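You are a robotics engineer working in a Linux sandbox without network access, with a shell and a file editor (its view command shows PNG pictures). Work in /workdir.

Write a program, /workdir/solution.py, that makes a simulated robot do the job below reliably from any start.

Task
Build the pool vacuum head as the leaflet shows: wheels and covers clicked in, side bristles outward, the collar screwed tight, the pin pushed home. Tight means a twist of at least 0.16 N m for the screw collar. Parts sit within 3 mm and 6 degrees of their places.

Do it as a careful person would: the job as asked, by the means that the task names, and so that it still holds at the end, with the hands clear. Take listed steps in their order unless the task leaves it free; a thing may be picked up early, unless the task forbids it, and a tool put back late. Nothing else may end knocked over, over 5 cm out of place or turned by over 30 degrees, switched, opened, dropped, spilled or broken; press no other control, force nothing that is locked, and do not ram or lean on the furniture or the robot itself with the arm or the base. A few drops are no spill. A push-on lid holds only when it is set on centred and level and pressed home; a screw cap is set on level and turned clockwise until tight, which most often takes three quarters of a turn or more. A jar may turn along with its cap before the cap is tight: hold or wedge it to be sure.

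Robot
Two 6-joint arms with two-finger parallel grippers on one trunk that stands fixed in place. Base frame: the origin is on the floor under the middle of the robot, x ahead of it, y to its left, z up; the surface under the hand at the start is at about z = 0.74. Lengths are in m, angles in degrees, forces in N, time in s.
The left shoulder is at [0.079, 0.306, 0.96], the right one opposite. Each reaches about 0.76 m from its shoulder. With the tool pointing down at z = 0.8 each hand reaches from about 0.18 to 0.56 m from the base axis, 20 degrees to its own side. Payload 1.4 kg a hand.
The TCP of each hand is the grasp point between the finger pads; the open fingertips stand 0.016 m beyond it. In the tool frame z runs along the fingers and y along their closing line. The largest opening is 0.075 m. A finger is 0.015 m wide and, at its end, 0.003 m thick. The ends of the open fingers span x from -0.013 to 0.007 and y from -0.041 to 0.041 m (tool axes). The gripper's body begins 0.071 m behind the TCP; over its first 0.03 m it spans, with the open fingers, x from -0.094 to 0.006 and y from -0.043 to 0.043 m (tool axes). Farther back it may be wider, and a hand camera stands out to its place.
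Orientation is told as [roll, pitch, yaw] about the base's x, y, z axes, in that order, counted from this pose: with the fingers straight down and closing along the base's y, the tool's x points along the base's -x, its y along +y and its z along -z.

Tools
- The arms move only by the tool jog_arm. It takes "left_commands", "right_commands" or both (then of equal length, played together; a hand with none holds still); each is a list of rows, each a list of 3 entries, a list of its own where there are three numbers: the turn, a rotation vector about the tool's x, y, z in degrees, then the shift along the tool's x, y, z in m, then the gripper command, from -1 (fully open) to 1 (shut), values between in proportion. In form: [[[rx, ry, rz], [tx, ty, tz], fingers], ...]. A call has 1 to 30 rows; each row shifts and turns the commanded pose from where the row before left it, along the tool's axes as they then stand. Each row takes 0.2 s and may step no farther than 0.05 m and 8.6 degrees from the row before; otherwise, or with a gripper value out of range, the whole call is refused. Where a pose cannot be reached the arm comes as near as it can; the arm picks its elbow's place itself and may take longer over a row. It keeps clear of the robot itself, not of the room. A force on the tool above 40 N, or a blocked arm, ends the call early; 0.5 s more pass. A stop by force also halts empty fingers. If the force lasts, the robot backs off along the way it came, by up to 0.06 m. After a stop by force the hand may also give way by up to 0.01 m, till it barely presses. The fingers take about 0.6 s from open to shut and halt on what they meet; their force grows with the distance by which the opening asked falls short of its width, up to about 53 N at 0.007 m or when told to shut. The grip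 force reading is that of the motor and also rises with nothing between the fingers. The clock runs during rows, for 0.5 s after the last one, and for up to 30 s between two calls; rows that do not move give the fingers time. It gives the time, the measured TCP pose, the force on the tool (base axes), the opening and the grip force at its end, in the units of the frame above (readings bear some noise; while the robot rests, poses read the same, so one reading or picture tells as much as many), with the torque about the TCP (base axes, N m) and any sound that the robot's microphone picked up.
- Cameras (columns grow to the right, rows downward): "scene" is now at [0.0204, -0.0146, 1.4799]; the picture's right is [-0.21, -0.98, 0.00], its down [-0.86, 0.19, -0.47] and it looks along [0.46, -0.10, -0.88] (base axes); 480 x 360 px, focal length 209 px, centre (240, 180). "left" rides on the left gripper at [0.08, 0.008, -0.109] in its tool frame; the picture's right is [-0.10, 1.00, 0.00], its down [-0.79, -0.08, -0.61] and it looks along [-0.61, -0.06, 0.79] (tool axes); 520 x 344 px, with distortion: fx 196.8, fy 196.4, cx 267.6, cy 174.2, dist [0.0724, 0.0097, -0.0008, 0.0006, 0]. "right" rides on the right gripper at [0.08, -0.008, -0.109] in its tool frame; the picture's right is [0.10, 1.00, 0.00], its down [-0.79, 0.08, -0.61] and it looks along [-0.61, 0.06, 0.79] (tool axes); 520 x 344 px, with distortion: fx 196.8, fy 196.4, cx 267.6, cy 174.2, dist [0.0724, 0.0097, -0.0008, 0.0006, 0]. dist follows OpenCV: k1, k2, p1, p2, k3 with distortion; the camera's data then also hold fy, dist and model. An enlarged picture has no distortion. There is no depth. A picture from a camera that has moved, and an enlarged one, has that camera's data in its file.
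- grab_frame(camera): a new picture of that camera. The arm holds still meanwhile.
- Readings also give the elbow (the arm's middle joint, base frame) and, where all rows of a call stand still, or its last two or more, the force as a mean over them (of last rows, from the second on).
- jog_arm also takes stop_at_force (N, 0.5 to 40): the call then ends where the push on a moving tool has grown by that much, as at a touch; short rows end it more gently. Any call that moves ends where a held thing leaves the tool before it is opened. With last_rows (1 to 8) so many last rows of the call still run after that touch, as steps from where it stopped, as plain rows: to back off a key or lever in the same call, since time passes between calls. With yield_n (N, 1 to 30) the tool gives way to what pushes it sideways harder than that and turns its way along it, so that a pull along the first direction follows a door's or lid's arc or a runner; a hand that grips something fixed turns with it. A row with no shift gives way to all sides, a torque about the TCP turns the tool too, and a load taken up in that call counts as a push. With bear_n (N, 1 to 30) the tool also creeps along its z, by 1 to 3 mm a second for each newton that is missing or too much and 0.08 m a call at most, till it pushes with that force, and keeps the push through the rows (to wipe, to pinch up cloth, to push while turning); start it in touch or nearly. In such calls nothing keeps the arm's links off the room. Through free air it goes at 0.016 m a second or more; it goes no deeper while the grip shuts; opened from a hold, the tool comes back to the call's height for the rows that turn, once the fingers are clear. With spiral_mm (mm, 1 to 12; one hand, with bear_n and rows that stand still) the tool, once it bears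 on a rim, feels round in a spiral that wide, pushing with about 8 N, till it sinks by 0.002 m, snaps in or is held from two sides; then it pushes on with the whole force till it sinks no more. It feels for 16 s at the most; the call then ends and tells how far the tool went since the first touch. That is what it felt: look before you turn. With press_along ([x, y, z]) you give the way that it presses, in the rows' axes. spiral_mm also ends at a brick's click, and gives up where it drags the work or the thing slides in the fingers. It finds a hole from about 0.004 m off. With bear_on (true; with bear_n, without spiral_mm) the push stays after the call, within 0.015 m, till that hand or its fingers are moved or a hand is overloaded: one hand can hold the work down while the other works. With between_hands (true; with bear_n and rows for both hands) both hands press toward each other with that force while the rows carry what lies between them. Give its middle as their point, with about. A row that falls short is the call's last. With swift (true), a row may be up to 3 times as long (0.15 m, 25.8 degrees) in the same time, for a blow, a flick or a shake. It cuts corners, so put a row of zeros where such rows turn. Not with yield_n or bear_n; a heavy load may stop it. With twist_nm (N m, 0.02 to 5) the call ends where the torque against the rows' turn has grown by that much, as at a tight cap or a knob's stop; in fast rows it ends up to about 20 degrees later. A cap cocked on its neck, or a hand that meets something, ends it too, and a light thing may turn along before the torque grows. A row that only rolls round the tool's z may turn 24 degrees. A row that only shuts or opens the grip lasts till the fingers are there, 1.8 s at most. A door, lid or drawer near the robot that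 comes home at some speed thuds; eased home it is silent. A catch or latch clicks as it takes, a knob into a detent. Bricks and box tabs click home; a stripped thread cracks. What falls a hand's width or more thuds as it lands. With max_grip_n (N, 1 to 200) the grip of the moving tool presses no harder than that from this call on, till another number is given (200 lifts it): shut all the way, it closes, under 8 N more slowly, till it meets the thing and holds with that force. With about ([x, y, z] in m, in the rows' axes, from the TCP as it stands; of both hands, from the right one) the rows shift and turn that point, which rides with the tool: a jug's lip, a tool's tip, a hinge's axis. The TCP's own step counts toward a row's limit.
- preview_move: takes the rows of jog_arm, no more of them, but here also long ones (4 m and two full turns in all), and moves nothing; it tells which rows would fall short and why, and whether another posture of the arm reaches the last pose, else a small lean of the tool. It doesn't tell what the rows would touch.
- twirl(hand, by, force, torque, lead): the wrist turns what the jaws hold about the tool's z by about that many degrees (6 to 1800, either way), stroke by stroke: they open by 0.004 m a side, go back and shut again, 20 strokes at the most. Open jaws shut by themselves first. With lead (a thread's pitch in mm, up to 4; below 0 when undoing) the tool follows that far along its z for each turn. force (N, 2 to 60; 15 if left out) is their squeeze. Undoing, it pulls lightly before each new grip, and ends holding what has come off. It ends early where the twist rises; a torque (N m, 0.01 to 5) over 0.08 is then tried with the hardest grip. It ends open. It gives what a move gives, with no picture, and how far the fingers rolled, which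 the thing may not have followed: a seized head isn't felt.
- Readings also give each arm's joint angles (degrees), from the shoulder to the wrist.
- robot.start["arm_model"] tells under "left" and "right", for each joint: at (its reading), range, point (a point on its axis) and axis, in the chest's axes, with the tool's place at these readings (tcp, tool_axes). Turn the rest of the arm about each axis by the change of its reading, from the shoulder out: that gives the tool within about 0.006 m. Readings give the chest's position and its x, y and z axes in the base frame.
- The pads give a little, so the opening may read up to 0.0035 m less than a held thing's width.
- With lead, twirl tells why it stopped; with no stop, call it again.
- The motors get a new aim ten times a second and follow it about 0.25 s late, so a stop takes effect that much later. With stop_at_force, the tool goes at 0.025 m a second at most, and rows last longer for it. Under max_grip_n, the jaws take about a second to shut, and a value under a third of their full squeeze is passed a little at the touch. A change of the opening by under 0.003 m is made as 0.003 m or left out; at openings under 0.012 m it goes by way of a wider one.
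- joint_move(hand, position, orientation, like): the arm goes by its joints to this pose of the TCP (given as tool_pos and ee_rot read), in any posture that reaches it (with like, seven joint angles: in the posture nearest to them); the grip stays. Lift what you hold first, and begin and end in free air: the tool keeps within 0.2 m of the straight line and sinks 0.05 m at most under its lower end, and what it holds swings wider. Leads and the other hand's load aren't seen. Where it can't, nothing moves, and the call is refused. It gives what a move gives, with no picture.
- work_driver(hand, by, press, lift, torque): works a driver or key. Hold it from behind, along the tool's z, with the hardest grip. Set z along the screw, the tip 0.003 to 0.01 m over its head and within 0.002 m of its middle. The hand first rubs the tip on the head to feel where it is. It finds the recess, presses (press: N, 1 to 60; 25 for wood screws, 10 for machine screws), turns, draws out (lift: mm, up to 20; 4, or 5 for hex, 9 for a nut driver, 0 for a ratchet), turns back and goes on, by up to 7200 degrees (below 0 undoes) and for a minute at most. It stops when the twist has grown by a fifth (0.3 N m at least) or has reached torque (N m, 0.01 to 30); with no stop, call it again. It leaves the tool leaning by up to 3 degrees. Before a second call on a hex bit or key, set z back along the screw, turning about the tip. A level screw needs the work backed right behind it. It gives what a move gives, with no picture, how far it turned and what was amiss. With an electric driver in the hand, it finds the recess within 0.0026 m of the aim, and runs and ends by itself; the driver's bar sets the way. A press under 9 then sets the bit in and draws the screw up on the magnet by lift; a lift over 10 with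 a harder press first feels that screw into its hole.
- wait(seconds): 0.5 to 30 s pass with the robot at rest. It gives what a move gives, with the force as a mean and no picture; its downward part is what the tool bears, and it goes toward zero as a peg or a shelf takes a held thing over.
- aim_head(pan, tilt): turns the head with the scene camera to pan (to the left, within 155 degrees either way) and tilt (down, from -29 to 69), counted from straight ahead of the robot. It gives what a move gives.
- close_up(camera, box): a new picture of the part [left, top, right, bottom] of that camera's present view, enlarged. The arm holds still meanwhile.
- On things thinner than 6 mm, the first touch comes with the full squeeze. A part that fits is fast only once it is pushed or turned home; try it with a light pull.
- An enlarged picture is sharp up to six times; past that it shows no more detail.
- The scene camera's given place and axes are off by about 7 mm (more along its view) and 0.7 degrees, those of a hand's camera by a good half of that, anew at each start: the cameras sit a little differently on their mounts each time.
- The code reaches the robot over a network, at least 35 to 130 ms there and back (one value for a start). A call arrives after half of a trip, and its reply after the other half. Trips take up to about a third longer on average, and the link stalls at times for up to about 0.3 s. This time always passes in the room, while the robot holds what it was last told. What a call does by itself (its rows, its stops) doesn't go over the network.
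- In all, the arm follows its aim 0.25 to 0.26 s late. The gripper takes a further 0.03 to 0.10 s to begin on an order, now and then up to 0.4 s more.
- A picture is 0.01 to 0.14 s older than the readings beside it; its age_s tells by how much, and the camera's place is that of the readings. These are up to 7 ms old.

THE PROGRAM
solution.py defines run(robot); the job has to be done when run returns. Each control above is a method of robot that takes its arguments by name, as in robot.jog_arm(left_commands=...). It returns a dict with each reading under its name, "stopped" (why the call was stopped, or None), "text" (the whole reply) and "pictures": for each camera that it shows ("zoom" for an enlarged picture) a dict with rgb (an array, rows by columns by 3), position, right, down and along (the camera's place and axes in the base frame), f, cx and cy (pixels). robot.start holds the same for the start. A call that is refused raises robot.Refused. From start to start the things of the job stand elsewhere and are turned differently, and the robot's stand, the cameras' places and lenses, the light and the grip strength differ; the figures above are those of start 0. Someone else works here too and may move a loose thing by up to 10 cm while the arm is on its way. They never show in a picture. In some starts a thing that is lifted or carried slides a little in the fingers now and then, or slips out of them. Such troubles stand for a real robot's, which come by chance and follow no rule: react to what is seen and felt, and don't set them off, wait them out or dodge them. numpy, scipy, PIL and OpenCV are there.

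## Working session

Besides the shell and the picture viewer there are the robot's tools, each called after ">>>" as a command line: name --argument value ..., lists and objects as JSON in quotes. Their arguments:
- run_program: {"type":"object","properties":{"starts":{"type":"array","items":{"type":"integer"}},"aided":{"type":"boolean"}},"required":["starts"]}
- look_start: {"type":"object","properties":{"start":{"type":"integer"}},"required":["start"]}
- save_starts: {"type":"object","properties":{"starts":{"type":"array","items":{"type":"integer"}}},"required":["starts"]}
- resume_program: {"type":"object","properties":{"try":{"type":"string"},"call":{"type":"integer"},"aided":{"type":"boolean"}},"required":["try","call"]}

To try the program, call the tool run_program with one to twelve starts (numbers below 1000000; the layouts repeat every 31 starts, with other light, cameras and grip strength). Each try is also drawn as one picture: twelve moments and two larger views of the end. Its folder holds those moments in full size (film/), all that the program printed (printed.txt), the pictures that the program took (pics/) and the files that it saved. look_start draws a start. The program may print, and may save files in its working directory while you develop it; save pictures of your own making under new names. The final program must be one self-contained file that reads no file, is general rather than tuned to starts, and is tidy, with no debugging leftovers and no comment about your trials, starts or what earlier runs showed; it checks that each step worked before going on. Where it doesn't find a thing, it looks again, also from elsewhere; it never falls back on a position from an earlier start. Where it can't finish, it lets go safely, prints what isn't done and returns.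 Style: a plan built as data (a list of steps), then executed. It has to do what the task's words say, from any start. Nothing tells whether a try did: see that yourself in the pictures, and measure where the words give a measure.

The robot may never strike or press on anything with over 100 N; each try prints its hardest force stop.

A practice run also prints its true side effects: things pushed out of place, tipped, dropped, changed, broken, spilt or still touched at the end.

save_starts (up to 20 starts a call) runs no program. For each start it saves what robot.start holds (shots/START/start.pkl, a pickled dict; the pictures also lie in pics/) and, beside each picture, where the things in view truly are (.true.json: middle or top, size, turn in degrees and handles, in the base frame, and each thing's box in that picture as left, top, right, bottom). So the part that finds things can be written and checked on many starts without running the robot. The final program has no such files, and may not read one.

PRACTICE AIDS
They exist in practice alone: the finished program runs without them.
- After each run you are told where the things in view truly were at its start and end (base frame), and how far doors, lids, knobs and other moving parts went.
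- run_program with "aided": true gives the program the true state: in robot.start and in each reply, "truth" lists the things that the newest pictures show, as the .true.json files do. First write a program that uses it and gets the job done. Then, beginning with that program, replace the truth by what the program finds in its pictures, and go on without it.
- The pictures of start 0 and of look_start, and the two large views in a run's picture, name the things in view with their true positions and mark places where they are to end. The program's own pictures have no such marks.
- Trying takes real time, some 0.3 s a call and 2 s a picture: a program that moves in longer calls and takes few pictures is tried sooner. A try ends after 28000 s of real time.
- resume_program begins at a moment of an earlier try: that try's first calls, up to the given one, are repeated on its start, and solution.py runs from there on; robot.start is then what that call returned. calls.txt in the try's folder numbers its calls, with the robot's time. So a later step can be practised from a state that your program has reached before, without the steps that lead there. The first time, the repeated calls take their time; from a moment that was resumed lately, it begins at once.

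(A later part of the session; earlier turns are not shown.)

```bash
cd /workdir; cat src/d_arm.py
```

```text
# ---------------------------------------------------------------- the arms

JOINTS = [0, 1, 3, 4, 5, 6]
STIFFNESS = np.array([80.0, 80, 80, 10, 10, 10])
MIDDLE = np.array([30, 35, 80, 60, 90, 0]) * DEG
PARKED = np.array([-105, 0, 105, 70, 90, 0]) * DEG
WIDEST = 75 * MM


class Trouble(Exception):
    """Something did not go as it should; the step may be tried again."""


class Lost(Trouble):
    """A thing is not where it should be, on the table or in the hand."""


class Halted(Trouble):
    """The robot ended a move early."""


class Chain:
    """An arm's joints: a turntable, three hinges in one plane and a wrist whose two axes cross."""

    def __init__(self, model, chest):
        q = np.radians(model['at'])[JOINTS]
        points, axes = np.array(model['point'])[JOINTS] + chest, np.array(model['axis'])[JOINTS]
        self.limits = np.radians(model['range'])[JOINTS].T
        self.mirror = -np.sign(axes[0, 2])
        self.root = np.array([*points[0, :2], points[1, 2]])
        wrist = points[4] + axes[4] * (axes[4] @ (points[5] - points[4]))
        links = np.diff([self.root, *points[1:4], wrist], axis=0) @ rz(-self.mirror * q[0])[:, ::2]
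        self.stub, self.lengths = links[0, 0], np.hypot(*links[1:].T)
        self.bend = np.arctan2(*links[2]) - q[1] - q[2]
        self.tcp = np.array(model['tool_axes']) @ (np.array(model['tcp']) + chest - wrist)

    def spans(self, q, longer=0):
        """The three links as vectors in the arm's plane."""
        a = np.cumsum(q[1:4]) + [0, self.bend, 0]
        return np.array([np.sin(a), 0 * a, np.cos(a)]).T * (self.lengths + longer)[:, None]

    def levers(self, q):
        """How far out from each hinge the hand's weight hangs."""
        out = self.spans(q)[:, 0] * [1, 1, 1.7]
        return np.r_[0, np.cumsum(out[::-1])[::-1], 0, 0]

    def frames(self, q, longer=0):
        A = rz(-self.mirror * q[0])
        points = self.root + np.cumsum([[self.stub, 0, 0], *self.spans(q, longer)], axis=0) @ A.T
        B = A @ ry(q[1:4].sum() - np.pi)
        return points, A, B, B @ rx(self.mirror * (q[4] - np.pi / 2))

    def fk(self, q, longer=0):
        points, _, _, C = self.frames(q, longer)
        R = C @ rz(self.mirror * q[5]) @ DOWN
        return pose(points[3] + R @ self.tcp, R)

    def jacobian(self, q, at=np.zeros(3)):
        """How the joints shift a point of the tool's frame, and turn the tool."""
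        points, A, B, C = self.frames(q)
        axes = np.array([-self.mirror * UP, A[:, 1], A[:, 1], A[:, 1], self.mirror * B[:, 0], self.mirror * C[:, 2]])
        return np.hstack([np.cross(axes, apply(self.fk(q), at) - [self.root, *points, points[3]]), axes]).T

    def ik(self, T):
        """Joint angles for one pose or many; the elbow's is negative where the pose is out of reach."""
        x, y, z = np.moveaxis(T[..., :3, 3] - T[..., :3, :3] @ self.tcp - self.root, -1, 0)
        heading, M = np.arctan2(y, x), np.moveaxis(T[..., :3, :3] @ DOWN, (-1, -2), (1, 0))
        out, across = np.cos(heading) * M[0] + np.sin(heading) * M[1], np.cos(heading) * M[1] - np.sin(heading) * M[0]
        pitch = np.arctan2(out[2], M[2, 2]) + np.pi
        a, b, c = self.lengths
        r, z = np.hypot(x, y) - self.stub - c * np.sin(pitch), z - c * np.cos(pitch)
        cos = (r * r + z * z - a * a - b * b) / (2 * a * b)
        elbow = np.arccos(np.clip(cos, -1, 1))
        shoulder = np.arctan2(r, z) - np.arctan2(b * np.sin(elbow), a + b * np.cos(elbow))
        return np.stack([-self.mirror * heading, shoulder, elbow - np.maximum(cos - 1, 0) - self.bend,
                         pitch - shoulder - elbow + self.bend,
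                         np.pi / 2 - self.mirror * np.arcsin(np.clip(across[2], -1, 1)),
                         self.mirror * np.arctan2(across[0], across[1])], -1)

    def bounds(self):
        low, high = self.limits[0] + 2 * DEG, self.limits[1] - 2 * DEG
        low[2], low[4], high[4] = max(low[2], 15 * DEG - self.bend), max(low[4], 25 * DEG), min(high[4], 155 * DEG)
        return low, high

    def leeway(self, q):
        """How far the tightest joint is from its end."""
        low, high = self.bounds()
        return np.minimum(q - low, high - q).min(-1)


class Calibration:
    """Where the tool truly is for given joint readings, learnt from views of the deck."""
    SPREAD = np.repeat([3 * DEG, 0.02, 0.08 * DEG, 0.04, 4 * MM, 10 * MM, 1.5 * DEG, 4 * MM, 1.5 * DEG],
                       [6, 6, 6, 6, 3, 3, 3, 3, 3])
    BACKLASH = np.array([-0.18, -0.05, -0.03, -0.08, -0.1, -0.06]) * DEG

    def __init__(self, chain):
        self.chain, self.views = chain, []
        self.use(np.zeros(len(self.SPREAD)))

    def use(self, values):
        self.values, e = values, values * self.SPREAD
        self.zero, self.scale, self.play, self.sag = e[:24].reshape(4, 6)
        self.longer = e[24:27]
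        self.base = pose(self.chain.root + e[27:30], rot(e[30:33])) @ pose(-self.chain.root)
        self.tool = pose(e[33:36], rot(e[36:39]))

    def pose(self, q, strain=0):
        q = q + self.zero + self.scale * (q - MIDDLE) + (self.play + self.BACKLASH) * strain \
            + self.sag * self.chain.levers(q)
        return self.base @ self.chain.fk(q, self.longer) @ self.tool

    def rough_joints(self, T):
        q = self.chain.ik(inv(self.base) @ T @ inv(self.tool))
        return q - self.zero - self.scale * (q - MIDDLE) - self.sag * self.chain.levers(MIDDLE)

    def joints(self, T, strain=0):
        """The readings at which the tool is at T, or as near as the arm gets."""
        wanted = self.rough_joints(T)
        q = np.clip(wanted, *self.chain.bounds())
        for _ in range(4):
            q = np.clip(q + wanted - self.rough_joints(self.pose(q, strain)), *self.chain.bounds())
        return q

    def learn(self, q, strain, T):
        def misfit(values):
            self.use(values)
            misses = [offset(self.pose(q, strain), T) for q, strain, T in self.views]
            return np.r_[(misses / np.repeat([0.6 * MM, 0.17 * DEG], 3)).ravel(), values]
        self.views.append((q, strain, T))
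        self.use(least_squares(misfit, self.values, loss='soft_l1', f_scale=2.5, max_nfev=12, ftol=1e-3).x)


class Friction:
    """How far each joint's command must lead for it to come to rest at a place, learnt from every move."""

    def __init__(self):
        self.terms = np.array([[0] * 6, [0.45, 1.9, 0.9, 1.3, 1.1, 1.0], [0] * 6, [0, 3, 1.5, 0, 0, 0]]).T * DEG
        self.spread = np.tile(np.diag(np.array([0.6, 0.4, 1.5, 1.5]) * DEG) ** 2, (6, 1, 1))

    @staticmethod
    def features(way, levers):
        out = levers - [0, 0.4, 0.25, 0, 0, 0]
        return np.array([np.ones(6), way, out, way * out]).T

    def lead(self, way, levers):
        return (self.terms * self.features(way, levers)).sum(1)

    def learn(self, way, levers, lead):
        self.spread += np.diag(np.array([0.03, 0.02, 0.02, 0.02]) * DEG) ** 2
        for j, x in enumerate(self.features(way, levers)):
            if way[j]:
                gain = self.spread[j] @ x / (x @ self.spread[j] @ x + (0.1 * DEG) ** 2)
                self.terms[j] += gain * np.clip(lead[j] - self.terms[j] @ x, -1.5 * DEG, 1.5 * DEG)
                self.spread[j] -= np.outer(gain, x @ self.spread[j])


class Arm:
    def __init__(self, robot, side):
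        self.robot, self.side = robot, side
        self.chain = Chain(robot.start['arm_model'][side], np.array(robot.start['chest position']))
        self.calibration, self.friction = Calibration(self.chain), Friction()
        self.lens = robot.start['pictures'][side]
        self.sounds, self.fingers, self.load = '', -1.0, 0.0
        self.take(robot.start)
        self.aim, self.strain = self.q, np.zeros(6)     # strain: which way each joint last turned
        self.mount = inv(self.chain.fk(self.q)) @ given_pose(self.lens)

    def take(self, reply):
        position, turn, self.opening = (reply[f'{self.side}_{key}'] for key in ('tool_pos', 'ee_rot', 'gripper_width'))
        self.q = self.chain.ik(pose(position, Rotation.from_euler('xyz', turn, degrees=True).as_matrix() @ DOWN))
        self.reply = reply
        self.listen(reply)
        dev_reply(self, reply)  # DEV

    def listen(self, reply):
        self.sounds += str(reply.get('heard') or '')
        if reply.get('heard'): note('HEARD', reply['heard'])  # DEV

    @property
    def T(self):
        return self.calibration.pose(self.q, self.strain)

    def picture(self, around=None, zoom=2.2):
        """The camera's whole view, or the part around a point, enlarged."""
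        camera, size = self.T @ self.mount, np.array(self.lens['rgb'].shape[1::-1])
        box, distance = [2, 0, size[0] - 2, size[1]], (camera[2, 3] - TABLE) / max(0.6, -camera[2, 2])
        if around is not None:
            point = apply(inv(camera), around)
            u = point[:2] / max(0.05, point[2])
            u = u * (1 + self.lens['dist'][0] * (u @ u)) * self.lens['f'] + [self.lens['cx'], self.lens['cy']]
            corner = np.clip(u - size / zoom / 2, 0, size - size / zoom)
            box = np.r_[corner, corner + size / zoom]
        reply = self.robot.close_up(camera=self.side, box=[int(v) for v in box])
        self.listen(reply)
        return Picture(reply['pictures']['zoom'], camera, distance)

    def send(self, aims, **options):
        """Commands these joint angles, one a row."""
        rows, A = [], self.chain.fk(self.aim)
        for self.aim in np.clip(aims, self.chain.limits[0] + 0.005, self.chain.limits[1] - 0.005):
            B = self.chain.fk(self.aim)
            turn, shift = rotvec(A[:3, :3].T @ B[:3, :3]), (B - A)[:3, 3] @ A[:3, :3]
            n = int(max(norm(turn) / (8.4 * DEG), norm(shift) / 0.049)) + 1
            rows += [[list(turn / n / DEG), list(shift @ rot(turn * i / n) / n), self.fingers] for i in range(n)]
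            A = B
        for i in range(0, len(rows), 30):
            self.take(self.robot.jog_arm(**{f'{self.side}_commands': rows[i:i + 30]}, **options))
            reason = self.reply['stopped'] or next((key for key in self.reply if 'out of reach' in key), None)
            if reason:
                self.aim = self.q + self.lead(np.zeros(6), self.q)
                self.resume()
                raise Halted(reason)

    def sag(self, q):
        return self.chain.jacobian(q)[2] * self.load / STIFFNESS

    def lead(self, way, q):
        return self.friction.lead(way, self.chain.levers(q)) + self.sag(q)

    def follow(self, path, pace=4 * DEG, moving=None, learn=True, **options):
        """Goes through these joint angles, comes to rest at the last and slackens, so that no joint creeps on.
        Joints that hardly move are left alone."""
        path = np.vstack([self.q, path])
        along = np.r_[0, np.cumsum(abs(np.diff(path, axis=0)).max(1) + 1e-9)]
        left = np.cumsum(np.r_[0, np.minimum(pace, np.array([0.5, 1.2, 2.3]) * DEG), [pace] * int(along[-1] / pace)])
        stops = np.r_[0, along[-1] - left[left < along[-1]][::-1]]
        Q = np.array([np.interp(stops, along, joint) for joint in path.T]).T
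        way, ways = np.zeros(6), []
        for i in range(len(Q) - 1):
            ahead = Q[min(i + 3, len(Q) - 1)] - Q[i]
            way = np.where(abs(ahead) > 0.15 * DEG, np.sign(ahead), np.where(way, way, np.sign(Q[-1] - Q[i])))
            ways.append(way)
        moving = np.ptp(Q, axis=0) > 0.3 * DEG if moving is None else moving
        aims = [Q[0] + self.lead(0.8 * ways[0], Q[0])] + [q + self.lead(way, q) for q, way in zip(Q[1:], ways)]
        slack = np.where(moving, Q[-1], self.q) + self.lead(np.zeros(6), Q[-1])
        self.send([*np.where(moving, aims + aims[-1:] * 2, self.aim), slack], **options)
        self.strain = np.where(moving, way, self.strain)
        way = way * (moving & (way * (self.q - Q[max(0, len(Q) - 5)]) > 0.7 * DEG) & learn)
        dev_move(self, path, way, aims[-1])  # DEV
        self.friction.learn(way, self.chain.levers(self.q), aims[-1] - self.q - self.sag(self.q))

    def line(self, T, pace=3 * DEG, learn=True):
        """Moves the tool straight to T."""
        start = self.T
        step = offset(start, T)
        n = int(max(norm(step[:3]) / 0.015, norm(step[3:]) / (5 * DEG))) + 1
        way = np.sign(self.calibration.joints(T, self.strain) - self.q)
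        still = abs(self.calibration.joints(T, self.strain) - self.q) < 0.3 * DEG
        strain = np.where(still, self.strain, way)
        path = [self.calibration.joints(moved(start, step * i / n), strain) for i in range(1, n + 1)]
        self.follow(np.where(still, self.q, path), pace, ~still, learn)

    def corrections(self, T, at, joints, free=(0, 0, 0)):
        """The turns of these joints that bring a point of the tool to its place in T, but for a shift along `free`;
        with the last joint, the tool's heading too. Also how far each of the turns moves the point."""
        now, rows = self.T, [0, 1, 2, 5][:3 + (5 in joints)]
        lever = np.array([1, 1, 1, 0.04, 0.04, 0.04])
        J = (self.chain.jacobian(self.q, at) * lever[:, None])[rows]
        miss = (np.r_[apply(T, at) - apply(now, at), offset(now, T)[3:]] * lever)[rows]
        turns = np.zeros(6)
        turns[joints] = np.linalg.lstsq(np.c_[J[:, joints], [*free, 0][:len(rows)]], miss, rcond=1e-3)[0][:-1]
        return turns, abs(turns) * np.linalg.norm(J, axis=0)

    def nudge(self, turns, moving):
        """Turns joints by small angles. They jump when they start from rest, so each takes a run-up."""
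        goal, way = self.q + turns, np.sign(turns)
        way[1] = 1
        short = moving & (way * turns < 0.9 * DEG)
        if short.any():
            self.follow(self.q + short * (turns - way * 1.3 * DEG), moving=short)
        self.follow(np.where(moving, goal, self.q), moving=moving)

    def press(self, force, at, beyond=np.zeros(3), rows=6):
        """Pushes with that force (base axes) at a point of the tool, having gone on by `beyond`."""
        J = self.chain.jacobian(self.q, at)
        goal = self.q + np.linalg.solve(J, np.r_[beyond, 0, 0, 0])
        torque = J[:3].T @ force
        way = np.clip(torque / STIFFNESS / (2 * DEG), -1, 1) * [1, 1, 1, 0, 0, 0]
        self.send([*np.linspace(self.aim, goal + torque / STIFFNESS + self.lead(way, goal), rows + 1)[1:]])

    def wiggle(self):
        """Circles and rocks the wrist about its present aim, a little wider than its friction holds."""
        phase, size = np.arange(24) * np.pi / 4, np.linspace(1.3, 2.4, 24) * DEG
        sway = np.c_[np.zeros((24, 3)), np.cos(phase), np.sin(phase), np.sin(0.6 * phase)] * size[:, None]
        self.send([*(self.aim + sway), self.aim, self.aim])

    def relax(self, rows=3):
        self.send(np.linspace(self.aim, self.q + self.lead(np.zeros(6), self.q), rows + 1)[1:])

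    def rise(self, height):
        self.line(shifted(self.T, UP * height), learn=False)

    def prepare(self, width):
        """Has the fingers open that wide during the next move."""
        self.fingers = float(np.clip(1 - 2 * width / WIDEST, -1, 1))

    def open(self, width):
        self.prepare(width)
        self.send([self.aim] * 3)

    def shut(self, squeeze):
        self.fingers = 1.0
        self.send([self.aim] * 5, max_grip_n=squeeze)

    def resume(self):
        """Gives the robot the commanded pose anew, as rows only tell it changes."""
        T = self.chain.fk(self.aim)
        turn = Rotation.from_matrix(T[:3, :3] @ DOWN).as_euler('xyz', degrees=True)
        with suppress(self.robot.Refused):
            self.take(self.robot.joint_move(hand=self.side, position=list(T[:3, 3]), orientation=list(turn),
                                            like=list(np.insert(self.aim / DEG, 2, 0))))
```

```bash
cd /workdir; cat src/e_bench.py src/f_plan.py
```

```text
# ---------------------------------------------------------------- what is where

def leaflet_shape():
    """The room that the leaflet takes up behind the deck."""
    s = Shape()
    for i in range(6):
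        s.box((255 + 15 * i, 420), (-225, 225), (0, 50 + 50 * i), False)
    return s


def trunk_shape():
    """The room that the robot's own stand and shoulders take up."""
    s = Shape()
    s.box((-150, 170), (-450, 450), (740, 900), False)
    for y in (-300, 0, 300):
        s.drum(70, 900, 1080, at=(60 * bool(y), y))
    return s


LEAFLET = leaflet_shape()
UNSEEN = block_shape(300, 700, 124)                     # the room in which the tallest part may stand
TRUNK = trunk_shape(), pose()


def level(T):
    return turned(T, turn_onto(T[:3, 2], UP))


def apart(A, B):
    return norm((A - B)[:2, 3])


@dataclass(eq=False)
class Thing:
    kind: Kind
    T: np.ndarray


class Bench:
    """The deck, the parts fitted to it (in its frame) and the loose things on the table."""

    def __init__(self, robot):
        self.robot, self.deck, self.middle = robot, None, None
        self.fitted, self.loose, self.mistaken, self.carried = [], [], [], None

    def assembly(self, without=None):
        return [(DECK.shape, self.deck)] + [(t.kind.shape, self.deck @ t.T) for t in self.fitted if t is not without]

    def solids(self, without=None, near=None):
        things = [(t.kind.shape, t.T) for t in self.loose if t is not without]
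        return [(s, T) for s, T in self.assembly(without) + things
                if near is None or apart(T, near) < (0.3 if s in (DECK.shape, TRAY.shape) else 0.15)]

    def obstacles(self, without=None):
        return self.solids(without) + [(LEAFLET, pose(self.middle)), TRUNK]

    def airspace(self):
        """The obstacles, and all the room that the fork may take up if it has not been found."""
        return self.obstacles() + [(UNSEEN, pose(self.middle + [0.1, 0, 0]))] * self.missing(FORK)

    def top(self):
        return max(apply(T, np.vstack(shape.corners))[:, 2].max() for shape, T in self.assembly())

    def on_table(self, P, inset=0.0):
        x, y = np.moveaxis(P[..., :2] - self.middle[:2], -1, 0)
        return ((x > inset - 0.195) & (x < 0.42 - inset) & (abs(y) < 0.645 - inset)
                & ((x < 0.265 - inset) | (abs(y) > 0.235 + inset)))

    def missing(self, kind):
        return max(1, len(kind.seats)) - sum(t.kind is kind for t in self.loose + self.fitted) - (self.carried is kind)

    def overview(self):
        """Finds the deck and the loose things with the scene camera."""
        pic = mosaic(self.robot)
        P = pic.ground(TABLE + PLATE)
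        ahead = ((abs(P[..., 0] - 0.42) < 0.32) & (abs(P[..., 1]) < 0.5)).astype(np.float32)
        guesses = [DECK.lying(rz(a * DEG), *pic.on_plane(u, UP * (TABLE + PLATE))[:2])
                   for u in blobs(pic, DECK, ahead, 1) for a in range(-40, 41, 2)]
        if not guesses:
            raise Trouble('the deck is not in sight')
        others = []
        T = search(DECK_PLATE, 'blue', guesses, pic, others, 0.14)[0][1]
        T = fit(DECK_PLATE, T, [pic], belief((10, 10, 8), (0.2, 0.2, 5)), others, (10, 6, 3), tone='blue')[0]
        T, quality = fit(DECK.shape, T, [pic], belief((10, 10, 8), (0.2, 0.2, 5)), others, (3, 2))
        if quality < 0.2:
            raise Trouble('the deck is not in sight')
        flat = shifted(level(T), UP * (TABLE + PLATE - T[2, 3]))
        pic.T = flat @ inv(T) @ pic.T
        if self.deck is None or apart(flat, self.deck) > 0.02 or angle(flat[:3, :3].T @ self.deck[:3, :3]) > 3 * DEG:
            self.deck = flat
        if self.middle is None:
            self.middle = np.array([*flat[:2, 3], TABLE])
        self.survey(pic, [], 2.0, self.mistaken)

    def survey(self, pic, hand, radius, mistaken=(), around=None):
        """Finds anew all the loose things that the picture shows within that radius."""
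        P = pic.ground(TABLE + 0.015)
        around = pose(self.middle) if around is None else around
        free = self.on_table(P) & (np.linalg.norm(P[..., :2] - around[:2, 3], axis=2) < radius)
        self.loose = [t for t in self.loose if apart(t.T, around) > radius - 0.02 or t.kind in (TRAY, STAND) and hand
                      or share_seen(t.kind.shape, t.T, pic, hand + self.solids(t, t.T)) < 0.7]
        for shape, T in hand + self.assembly():
            free &= cv2.dilate(pic.cover(shape, T), np.ones((5, 5))) == 0
        for kinds in ([FORK], [SWIVEL], [COLLAR], [TRAY], [RING, COVER, PIN], [STAND], [BRUSH, WEIGHT, WHEEL]):
            kinds = [kind for kind in kinds if self.missing(kind) > 0]
            unclaimed = free.copy()
            for thing in self.loose:
                if thing.kind not in (TRAY, STAND) or STAND in kinds:
                    unclaimed &= cv2.dilate(pic.cover(thing.kind.shape, thing.T), np.ones((5, 5))) == 0
            found = [f for kind in kinds for f in self.candidates(kind, pic, hand, unclaimed.astype(np.float32))]
            for score, kind, T in sorted(found, key=lambda f: f[1].plain - f[0]):
                if (self.missing(kind) > 0 and score > kind.plain and not self.taken(kind, T, pic)
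                        and not any(k is kind and apart(T, M) < 0.025 for k, M in mistaken)):
                    self.loose.append(Thing(kind, kind.like(T, self.deck)))
                    dev_fit('survey', kind.name, score, T)  # DEV

    def candidates(self, kind, pic, hand, free):
        heights = {FORK: (0.02, 0.06, 0.11), SWIVEL: (0.01, 0.055)}.get(kind, [kind.lying(np.eye(3), 0, 0)[2, 3] - TABLE])
        for u in blobs(pic, kind, free, 14 if kind.tone in ('white', 'grey', 'dark') else 3 + self.missing(kind)):
            places = [pic.on_plane(u, UP * (TABLE + h)) for h in heights]
            guesses = [T for p in places for T in kind.guesses(*p[:2], {TRAY: 5, FORK: 30}.get(kind, 15))]
            others = hand + [(t.kind.shape, t.T) for t in self.loose
                             if t.kind in (FORK, SWIVEL) and apart(t.T, guesses[0]) < 0.2]
            score, T = match(kind, guesses, pic, others, {TRAY: 0.13, FORK: 0.04}.get(kind, 0.025))[0]
            if share_seen(kind.shape, T, pic, others) > 0.35:
                yield score, kind, T

    def taken(self, kind, T, pic):
        """Whether another thing already accounts for that place or for that part of the picture."""
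        mask = pic.cover(kind.shape, T)
        return any(apart(T, t.T) < 0.024 or (mask & pic.cover(t.kind.shape, t.T)).sum() > 0.6 * mask.sum()
                   for t in self.loose if (t.kind.tone == 'card') == (kind.tone == 'card'))

    def inspect(self, arm, thing, rough):
        """Measures a loose thing with the hand's camera; False if it is not there."""
        kind, hand = thing.kind, [(hand_shape(arm.opening), arm.T)]
        others, poses = hand + self.solids(thing, thing.T), [thing.T]
        if rough:
            wide = arm.picture()
            poses = [T for _, T in match(kind, kind.guesses(*thing.T[:2, 3], 12), wide, hand, 0.03, 5)]
        close = arm.picture(poses[0][:3, 3], 1.7 if kind is FORK else 2.5)
        info, found = belief((5, 5, 3), (4, 4, 8) if kind is WHEEL else (1, 1, 8)), []
        for T in poses:
            T, quality = fit(kind.shape, T, [close], info, others, (4, 2, 1, 0.6), kind.settled(T))
            found.append((rating(kind, T, quality, close, others), T))
        T = max(found, key=lambda f: f[0])[1]
        T, quality = measure(kind.shape, T, [close], info, others, kind.settled(T))
        score = rating(kind, T, quality, close, others)
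        dev_fit('inspect', kind.name, (score, quality), T, close, kind.shape, others)  # DEV
        if quality < 0.22 or score < 0.7 * kind.plain:
            return False
        thing.T = kind.like(T, self.deck if kind is FORK and rough else thing.T)
        if rough:
            self.check_neighbours(wide, hand, thing)
        return True

    def check_neighbours(self, pic, hand, thing):
        for other in self.loose:
            if other is not thing and apart(other.T, thing.T) < 0.16:
                others = hand + self.solids(other, other.T)
                if share_seen(other.kind.shape, other.T, pic, others) > 0.7:
                    score, T = match(other.kind, [other.T], pic, hand, 0.025)[0]
                    if score > other.kind.plain:
                        other.T = T

    def sight_deck(self, pics, hand, reach):
        """The deck's pose, within reach of where it was, in a whole and an enlarged picture; and how well it fits."""
        dev_deck(self, pics, hand, reach)  # DEV
        others, T = hand + self.assembly()[1:], self.deck
        for reaches in [(30, 20), (12, 8), (5, 3)][reach <= 20 * MM:]:
            info = belief(reach / MM / 2, reach / MM / 8)
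            T = Outline(DECK.shape, T, pics[:1], others, 'blue').fit(T, info, reaches, self.deck)[0]
        T = Outline(DECK.shape, T, pics, others, gap=8).best([self.deck, T], belief(6, 2), 4, 0.005)[0]
        T, quality = fit(DECK.shape, T, pics, belief(5, 2), others, (1.2, 0.7))
        dev_fit('deck', 'deck', quality, T, pics[-1], DECK.shape, others)  # DEV
        return T, quality


# ---------------------------------------------------------------- room to move

def cloud(shape, gap):
    """Points, about gap apart, along the edges and across the faces of the shape's solids."""
    points = []
    for corners in shape.corners:
        for a, b, c in corners[ConvexHull(corners).simplices]:
            n = int(max(norm(a - b), norm(b - c), norm(c - a)) / gap) + 1
            w = grid(np.arange(n + 1), np.arange(n + 1)) / n
            w = w[w.sum(1) <= 1.001]
            points.append(a + w @ [b - a, c - a])
    points = np.vstack(points)
    points = points[np.argsort(-np.linalg.norm(points - points.mean(0), axis=1))]
    return points[np.unique(np.round(points / gap), axis=0, return_index=True)[1]].astype(np.float32)


@lru_cache(maxsize=64)
def finger_cloud(width):
    """The fingers, shut on a thing of that width and let go of it."""
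    shut, loose = (cloud(finger_shape(w), 4 * MM) for w in (width, min(WIDEST, width + 14 * MM)))
    keep = np.arange(len(shut)) % 4 == 0
    return np.r_[shut[(shut[:, 2] > 0) | keep], loose[loose[:, 2] > 0], loose[loose[:, 2] <= 0][::3]]


def body_cloud():
    s = Shape()
    s.box((-94, 8), (-47, 47), (-105, -68), False)
    s.drum(38, -200, -105, at=(-44, 0))
    s.box((66, 97), (-23, 23), (-128, -95), False)
    s.box((0, 66), (-15, 15), (-135, -112), False)
    return cloud(s, 15 * MM)


BODY = body_cloud()
EYE = np.array([80, 0, -109]) * MM


def placed(poses, points):
    poses = poses.astype(np.float32)
    return points @ poses[..., :3, :3].swapaxes(-1, -2) + poses[..., None, :3, 3]


class Relief:
    """The height of whatever stands on the table, with a narrow, a middling and a wide margin around it."""
    CELL, CORNER = 2 * MM, np.float32([-0.4, -1.0])

    def __init__(self, solids):
        top = np.full((1000, 700), TABLE, np.float32)
        for P in sorted((apply(T, c) for shape, T in solids for c in shape.corners), key=lambda P: P[:, 2].max()):
            hull = cv2.convexHull(np.round((P[:, :2] - self.CORNER) / self.CELL).astype(np.int32))
            cv2.fillConvexPoly(top, hull, float(max(TABLE, P[:, 2].max())))
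        self.maps = [cv2.dilate(top, cv2.getStructuringElement(cv2.MORPH_ELLIPSE, (n, n))) for n in (3, 9, 19)]

    def gap(self, P, margin):
        """How high the lowest of the points P is over what is under it."""
        cell = np.clip((P[..., :2] - self.CORNER) / self.CELL + 0.5, 0, [699, 999]).astype(int)
        return (P[..., 2] - self.maps[margin][cell[..., 1], cell[..., 0]]).min(-1)


def reach_cost(arm, tools, shifts):
    """How awkward the tool poses are for the arm, also when so shifted; infinite where it can't take them."""
    leeway = np.min([arm.chain.leeway(arm.calibration.rough_joints(pose(d) @ tools)) for d in shifts], 0)
    lean = np.arccos(np.clip(-tools[..., 2, 2], -1, 1))
    cost = (lean / (30 * DEG)) ** 2 + (np.maximum(0, 22 * DEG - leeway) / (14 * DEG)) ** 2
    return np.where((leeway > 2 * DEG) & (lean < 58 * DEG), cost, np.inf)


def crowding_cost(tools, width, relief):
    """How near the hand comes to things, and whether they block its camera; infinite where it would touch."""
    fingers, body = placed(tools, finger_cloud(width)), placed(tools, BODY)
    sight = placed(tools, np.float32(np.linspace(EYE, FINGERTIPS, 14)[:-2]))
    cost = 0.8 * (relief.gap(fingers, 1) < 0) + 1.0 * (relief.gap(body, 2) < 15 * MM) + 1.5 * (relief.gap(sight, 0) < 0)
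    return np.where((relief.gap(fingers, 0) > 0.5 * MM) & (relief.gap(body, 1) > 5 * MM), cost, np.inf)


def hold_costs(arm, poses, turns, holds, relief, shifts):
    """For each pose of a part and each hold: the cost with the best of the turns, and the tool's pose."""
    turns = np.array([pose(R=R) for R in turns])
    tools = np.array(poses)[:, None, None] @ turns @ np.array([hold.tool for hold in holds])[:, None]
    cost = reach_cost(arm, tools, shifts)
    rank = np.argsort(np.argsort(cost, -1), -1)
    cost[rank >= max(3, 200 // len(poses))] = np.inf
    for i, hold in enumerate(holds):
        open_ = np.isfinite(cost[:, i])
        if open_.any():
            cost[:, i][open_] += hold.cost + crowding_cost(tools[:, i][open_], hold.width, relief)
    best = cost.argmin(-1)[..., None]
    return np.take_along_axis(cost, best, -1)[..., 0], np.take_along_axis(tools, best[..., None, None], 2)[:, :, 0]


class Route:
    """The cheapest ways to bring a part of some kind to a seat, if need be by setting it down on the way."""
    RELAY = 4.0
    LIFTS = (UP * 0, UP * 0.045)

    def __init__(self, bench, arms, kind, seat):
        self.bench, self.arms, self.kind, self.seat = bench, arms, kind, seat
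        self.spots, self.relays = None, 0

    def to_seat(self, arm, holds, relief):
        kind, inward = self.kind, self.bench.deck[:3, :3] @ self.kind.inward
        before = -inward * (kind.gates[0] + 12) * MM
        T = shifted(self.bench.deck @ self.seat, -inward * kind.short * MM)
        cost, tools = hold_costs(arm, [T], kind.either or kind.same, holds, relief, (0 * UP, before, before + UP * 0.02))
        return np.where([hold.fits for hold in holds], cost[0], np.inf), tools[0]

    def find_spots(self, thing):
        """Poses in which to set the part down, and what it costs to go on from each."""
        kind, relief = self.kind, Relief(self.bench.obstacles(thing))
        places = grid(np.arange(0.24, 0.62, 0.012), np.arange(-0.4, 0.4, 0.012), [TABLE + MM])
        radius = np.linalg.norm(np.vstack(kind.shape.corners)[:, :2], axis=1).max()
        ring = np.c_[np.r_[circle(12), circle(6) / 2] * radius, np.zeros(18)]
        places = places[self.bench.on_table(places, radius + 0.015) & (relief.gap(places[:, None] + ring, 2) > 0)]
        places = places[spread(places[:, :2], 24, np.linalg.norm(places[:, :2] - [0.3, 0], axis=1).argmin(), 0.04)]
        poses = [kind.lying(rz(a * DEG) @ R, x, y, 0) for x, y, _ in places for R in kind.rests[:kind.steady]
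                 for a in range(0, max(1, kind.period if kind is not FORK else 360), 30)]
        there = np.array([hold_costs(arm, poses, kind.same, kind.pinches, relief, self.LIFTS)[0] for arm in self.arms])
        onward = direct = np.array([self.to_seat(arm, kind.pinches, relief)[0] for arm in self.arms])
        for _ in range(3):
            rest = self.RELAY + (there + onward[:, None]).min((0, 2))
            onward = np.minimum(direct, (there + rest[:, None]).min(1))
        self.spots = np.array(poses), rest, onward

    def pick(self, thing, near=None):
        """The cost, the arm, the hold and the tool's pose with which to take the thing; best near a given pose."""
        relief, options = Relief(self.bench.obstacles(thing)), []
        sunk = UP * max(0, TABLE - self.kind.bottom(thing.T))
        for i, arm in enumerate(self.arms):
            cost, tools = hold_costs(arm, [shifted(thing.T, sunk)], self.kind.same, self.kind.pinches, relief, self.LIFTS)
            onward = self.spots[2][i] if self.spots else self.to_seat(arm, self.kind.pinches, relief)[0]
            for c, hold, tool in zip(cost[0] + onward, self.kind.pinches, tools[0]):
                far = near is not None and (near[0] is not arm or angle(tool[:3, :3].T @ near[1][:3, :3]) > 15 * DEG)
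                options.append((c + 0.7 * far, arm, hold, shifted(tool, -sunk)))
        return min(options, key=lambda o: o[0])

    def choose(self, things):
        """The thing that is best taken next."""
        costs = [self.pick(thing)[0] for thing in things]
        if min(costs) > self.RELAY + 1 and not self.spots:
            self.find_spots(things[int(np.argmin(costs))])
            return self.choose(things)
        note('choose', np.array(costs), bool(self.spots))  # DEV
        return things[int(np.argmin(costs))]

    def place(self, arm, hold, afresh=False):
        """Where to take a part that is so held: the tool's pose there, and whether that is at the seat."""
        relief = Relief(self.bench.obstacles())
        (cost,), (tool,) = self.to_seat(arm, [hold], relief)
        cost += 100 * afresh
        if cost > self.RELAY + 2 + 2 * self.relays:
            if not self.spots:
                self.find_spots(None)
            poses, rest, _ = self.spots
            costs, tools = hold_costs(arm, poses, self.kind.same, [hold], relief, self.LIFTS)
            costs = costs[:, 0] + np.minimum(rest, 50) + 2 * np.linalg.norm(poses[:, :2, 3] - arm.T[:2, 3], axis=1)
            if costs.min() < cost:
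                self.relays += 1
                return tools[costs.argmin(), 0], False
        if not np.isfinite(cost):
            raise Trouble('there is no place within reach for it')
        return tool, True


def best_hold(arms, busy, poses, holds, relief, span=1):
    """The arm, and its tool's poses, with which to hold a part through `span` successive ones of these poses."""
    options = []
    for arm in arms:
        cost, tools = hold_costs(arm, poses, [np.eye(3)], holds, relief, (0 * UP, 0.025 * UP))
        for i, j in np.ndindex(len(poses) - span + 1, len(holds)):
            options.append((cost[i:i + span, j].max() + 0.7 * (arm is not busy), arm, tools[i:i + span, j]))
    cost, arm, tools = min(options, key=lambda o: o[0])
    note('best hold', '%.1f' % cost, arm.side, arm.calibration.joints(tools[0]) / DEG, arm.calibration.joints(tools[-1]) / DEG)  # DEV
    if not np.isfinite(cost):
        raise Trouble('neither hand gets at it')
    return arm, tools


def spread(points, count, first, least=0.0):
    """Indices of up to so many points that lie far from each other."""
    chosen, distance = [first], np.linalg.norm(points - points[first], axis=1)
    while len(chosen) < count and distance.max() > least:
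        chosen.append(distance.argmax())
        distance = np.minimum(distance, np.linalg.norm(points - points[chosen[-1]], axis=1))
    return chosen


def viewpoints(arm, point, distances, relief, clear=0.03):
    """Tool poses from which the hand's camera looks down at the point past the fingertips, and their joints."""
    sight = unit([-0.42, 0, 0.9])
    tools = np.array([pose(point, rz(h) @ ry(-a) @ rx(b) @ DOWN) @ pose(-EYE - sight * d) for h, a, b, d in
                      grid(np.arange(0, 360, 15) * DEG, np.array([-30, -15, 0, 12, 25]) * DEG,
                           np.array([-15, 0, 15]) * DEG, distances)])
    q = arm.calibration.rough_joints(tools)
    good = arm.chain.leeway(q) > 12 * DEG
    good[good] = relief.gap(placed(tools[good], np.r_[BODY, finger_cloud(WIDEST)]), 2) > clear
    return tools[good], q[good]


def way_over(arm, goal, relief, load):
    """The lowest path by which the tool, with a load's points, passes from over its place to over the goal."""
    points = np.r_[BODY, finger_cloud(round(arm.opening, 3))[::3], load].astype(np.float32)
    ends, best = (arm.T, goal), (np.inf, None)
    for height in np.arange(min(T[2, 3] for T in ends), 1.1, 0.012):
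        a, b = (arm.calibration.joints(shifted(T, UP * max(0, height - T[2, 3]))) for T in ends)
        middle = arm.calibration.pose((a + b) / 2)
        outward = unit((middle[:3, 3] - arm.chain.root) * [1, 1, 0])
        for detour in (0, -0.06, 0.06, -0.12, -0.18) if apart(*ends) > 0.12 else (0,):
            via = arm.calibration.joints(shifted(middle, outward * detour + UP * max(0, height - middle[2, 3])))
            path = np.r_[np.linspace(a, via, 16), np.linspace(via, b, 16)[1:]]
            cost = height + 0.15 * abs(detour)
            if cost < best[0] and relief.gap(placed(np.array([arm.calibration.pose(q) for q in path]), points),
                                             2).min() > 12 * MM:
                best = cost, (a, via, b)
        if height > best[0]:
            break
    if best[1] is None:
        raise Trouble('there is no free way')
    return best[1]
```

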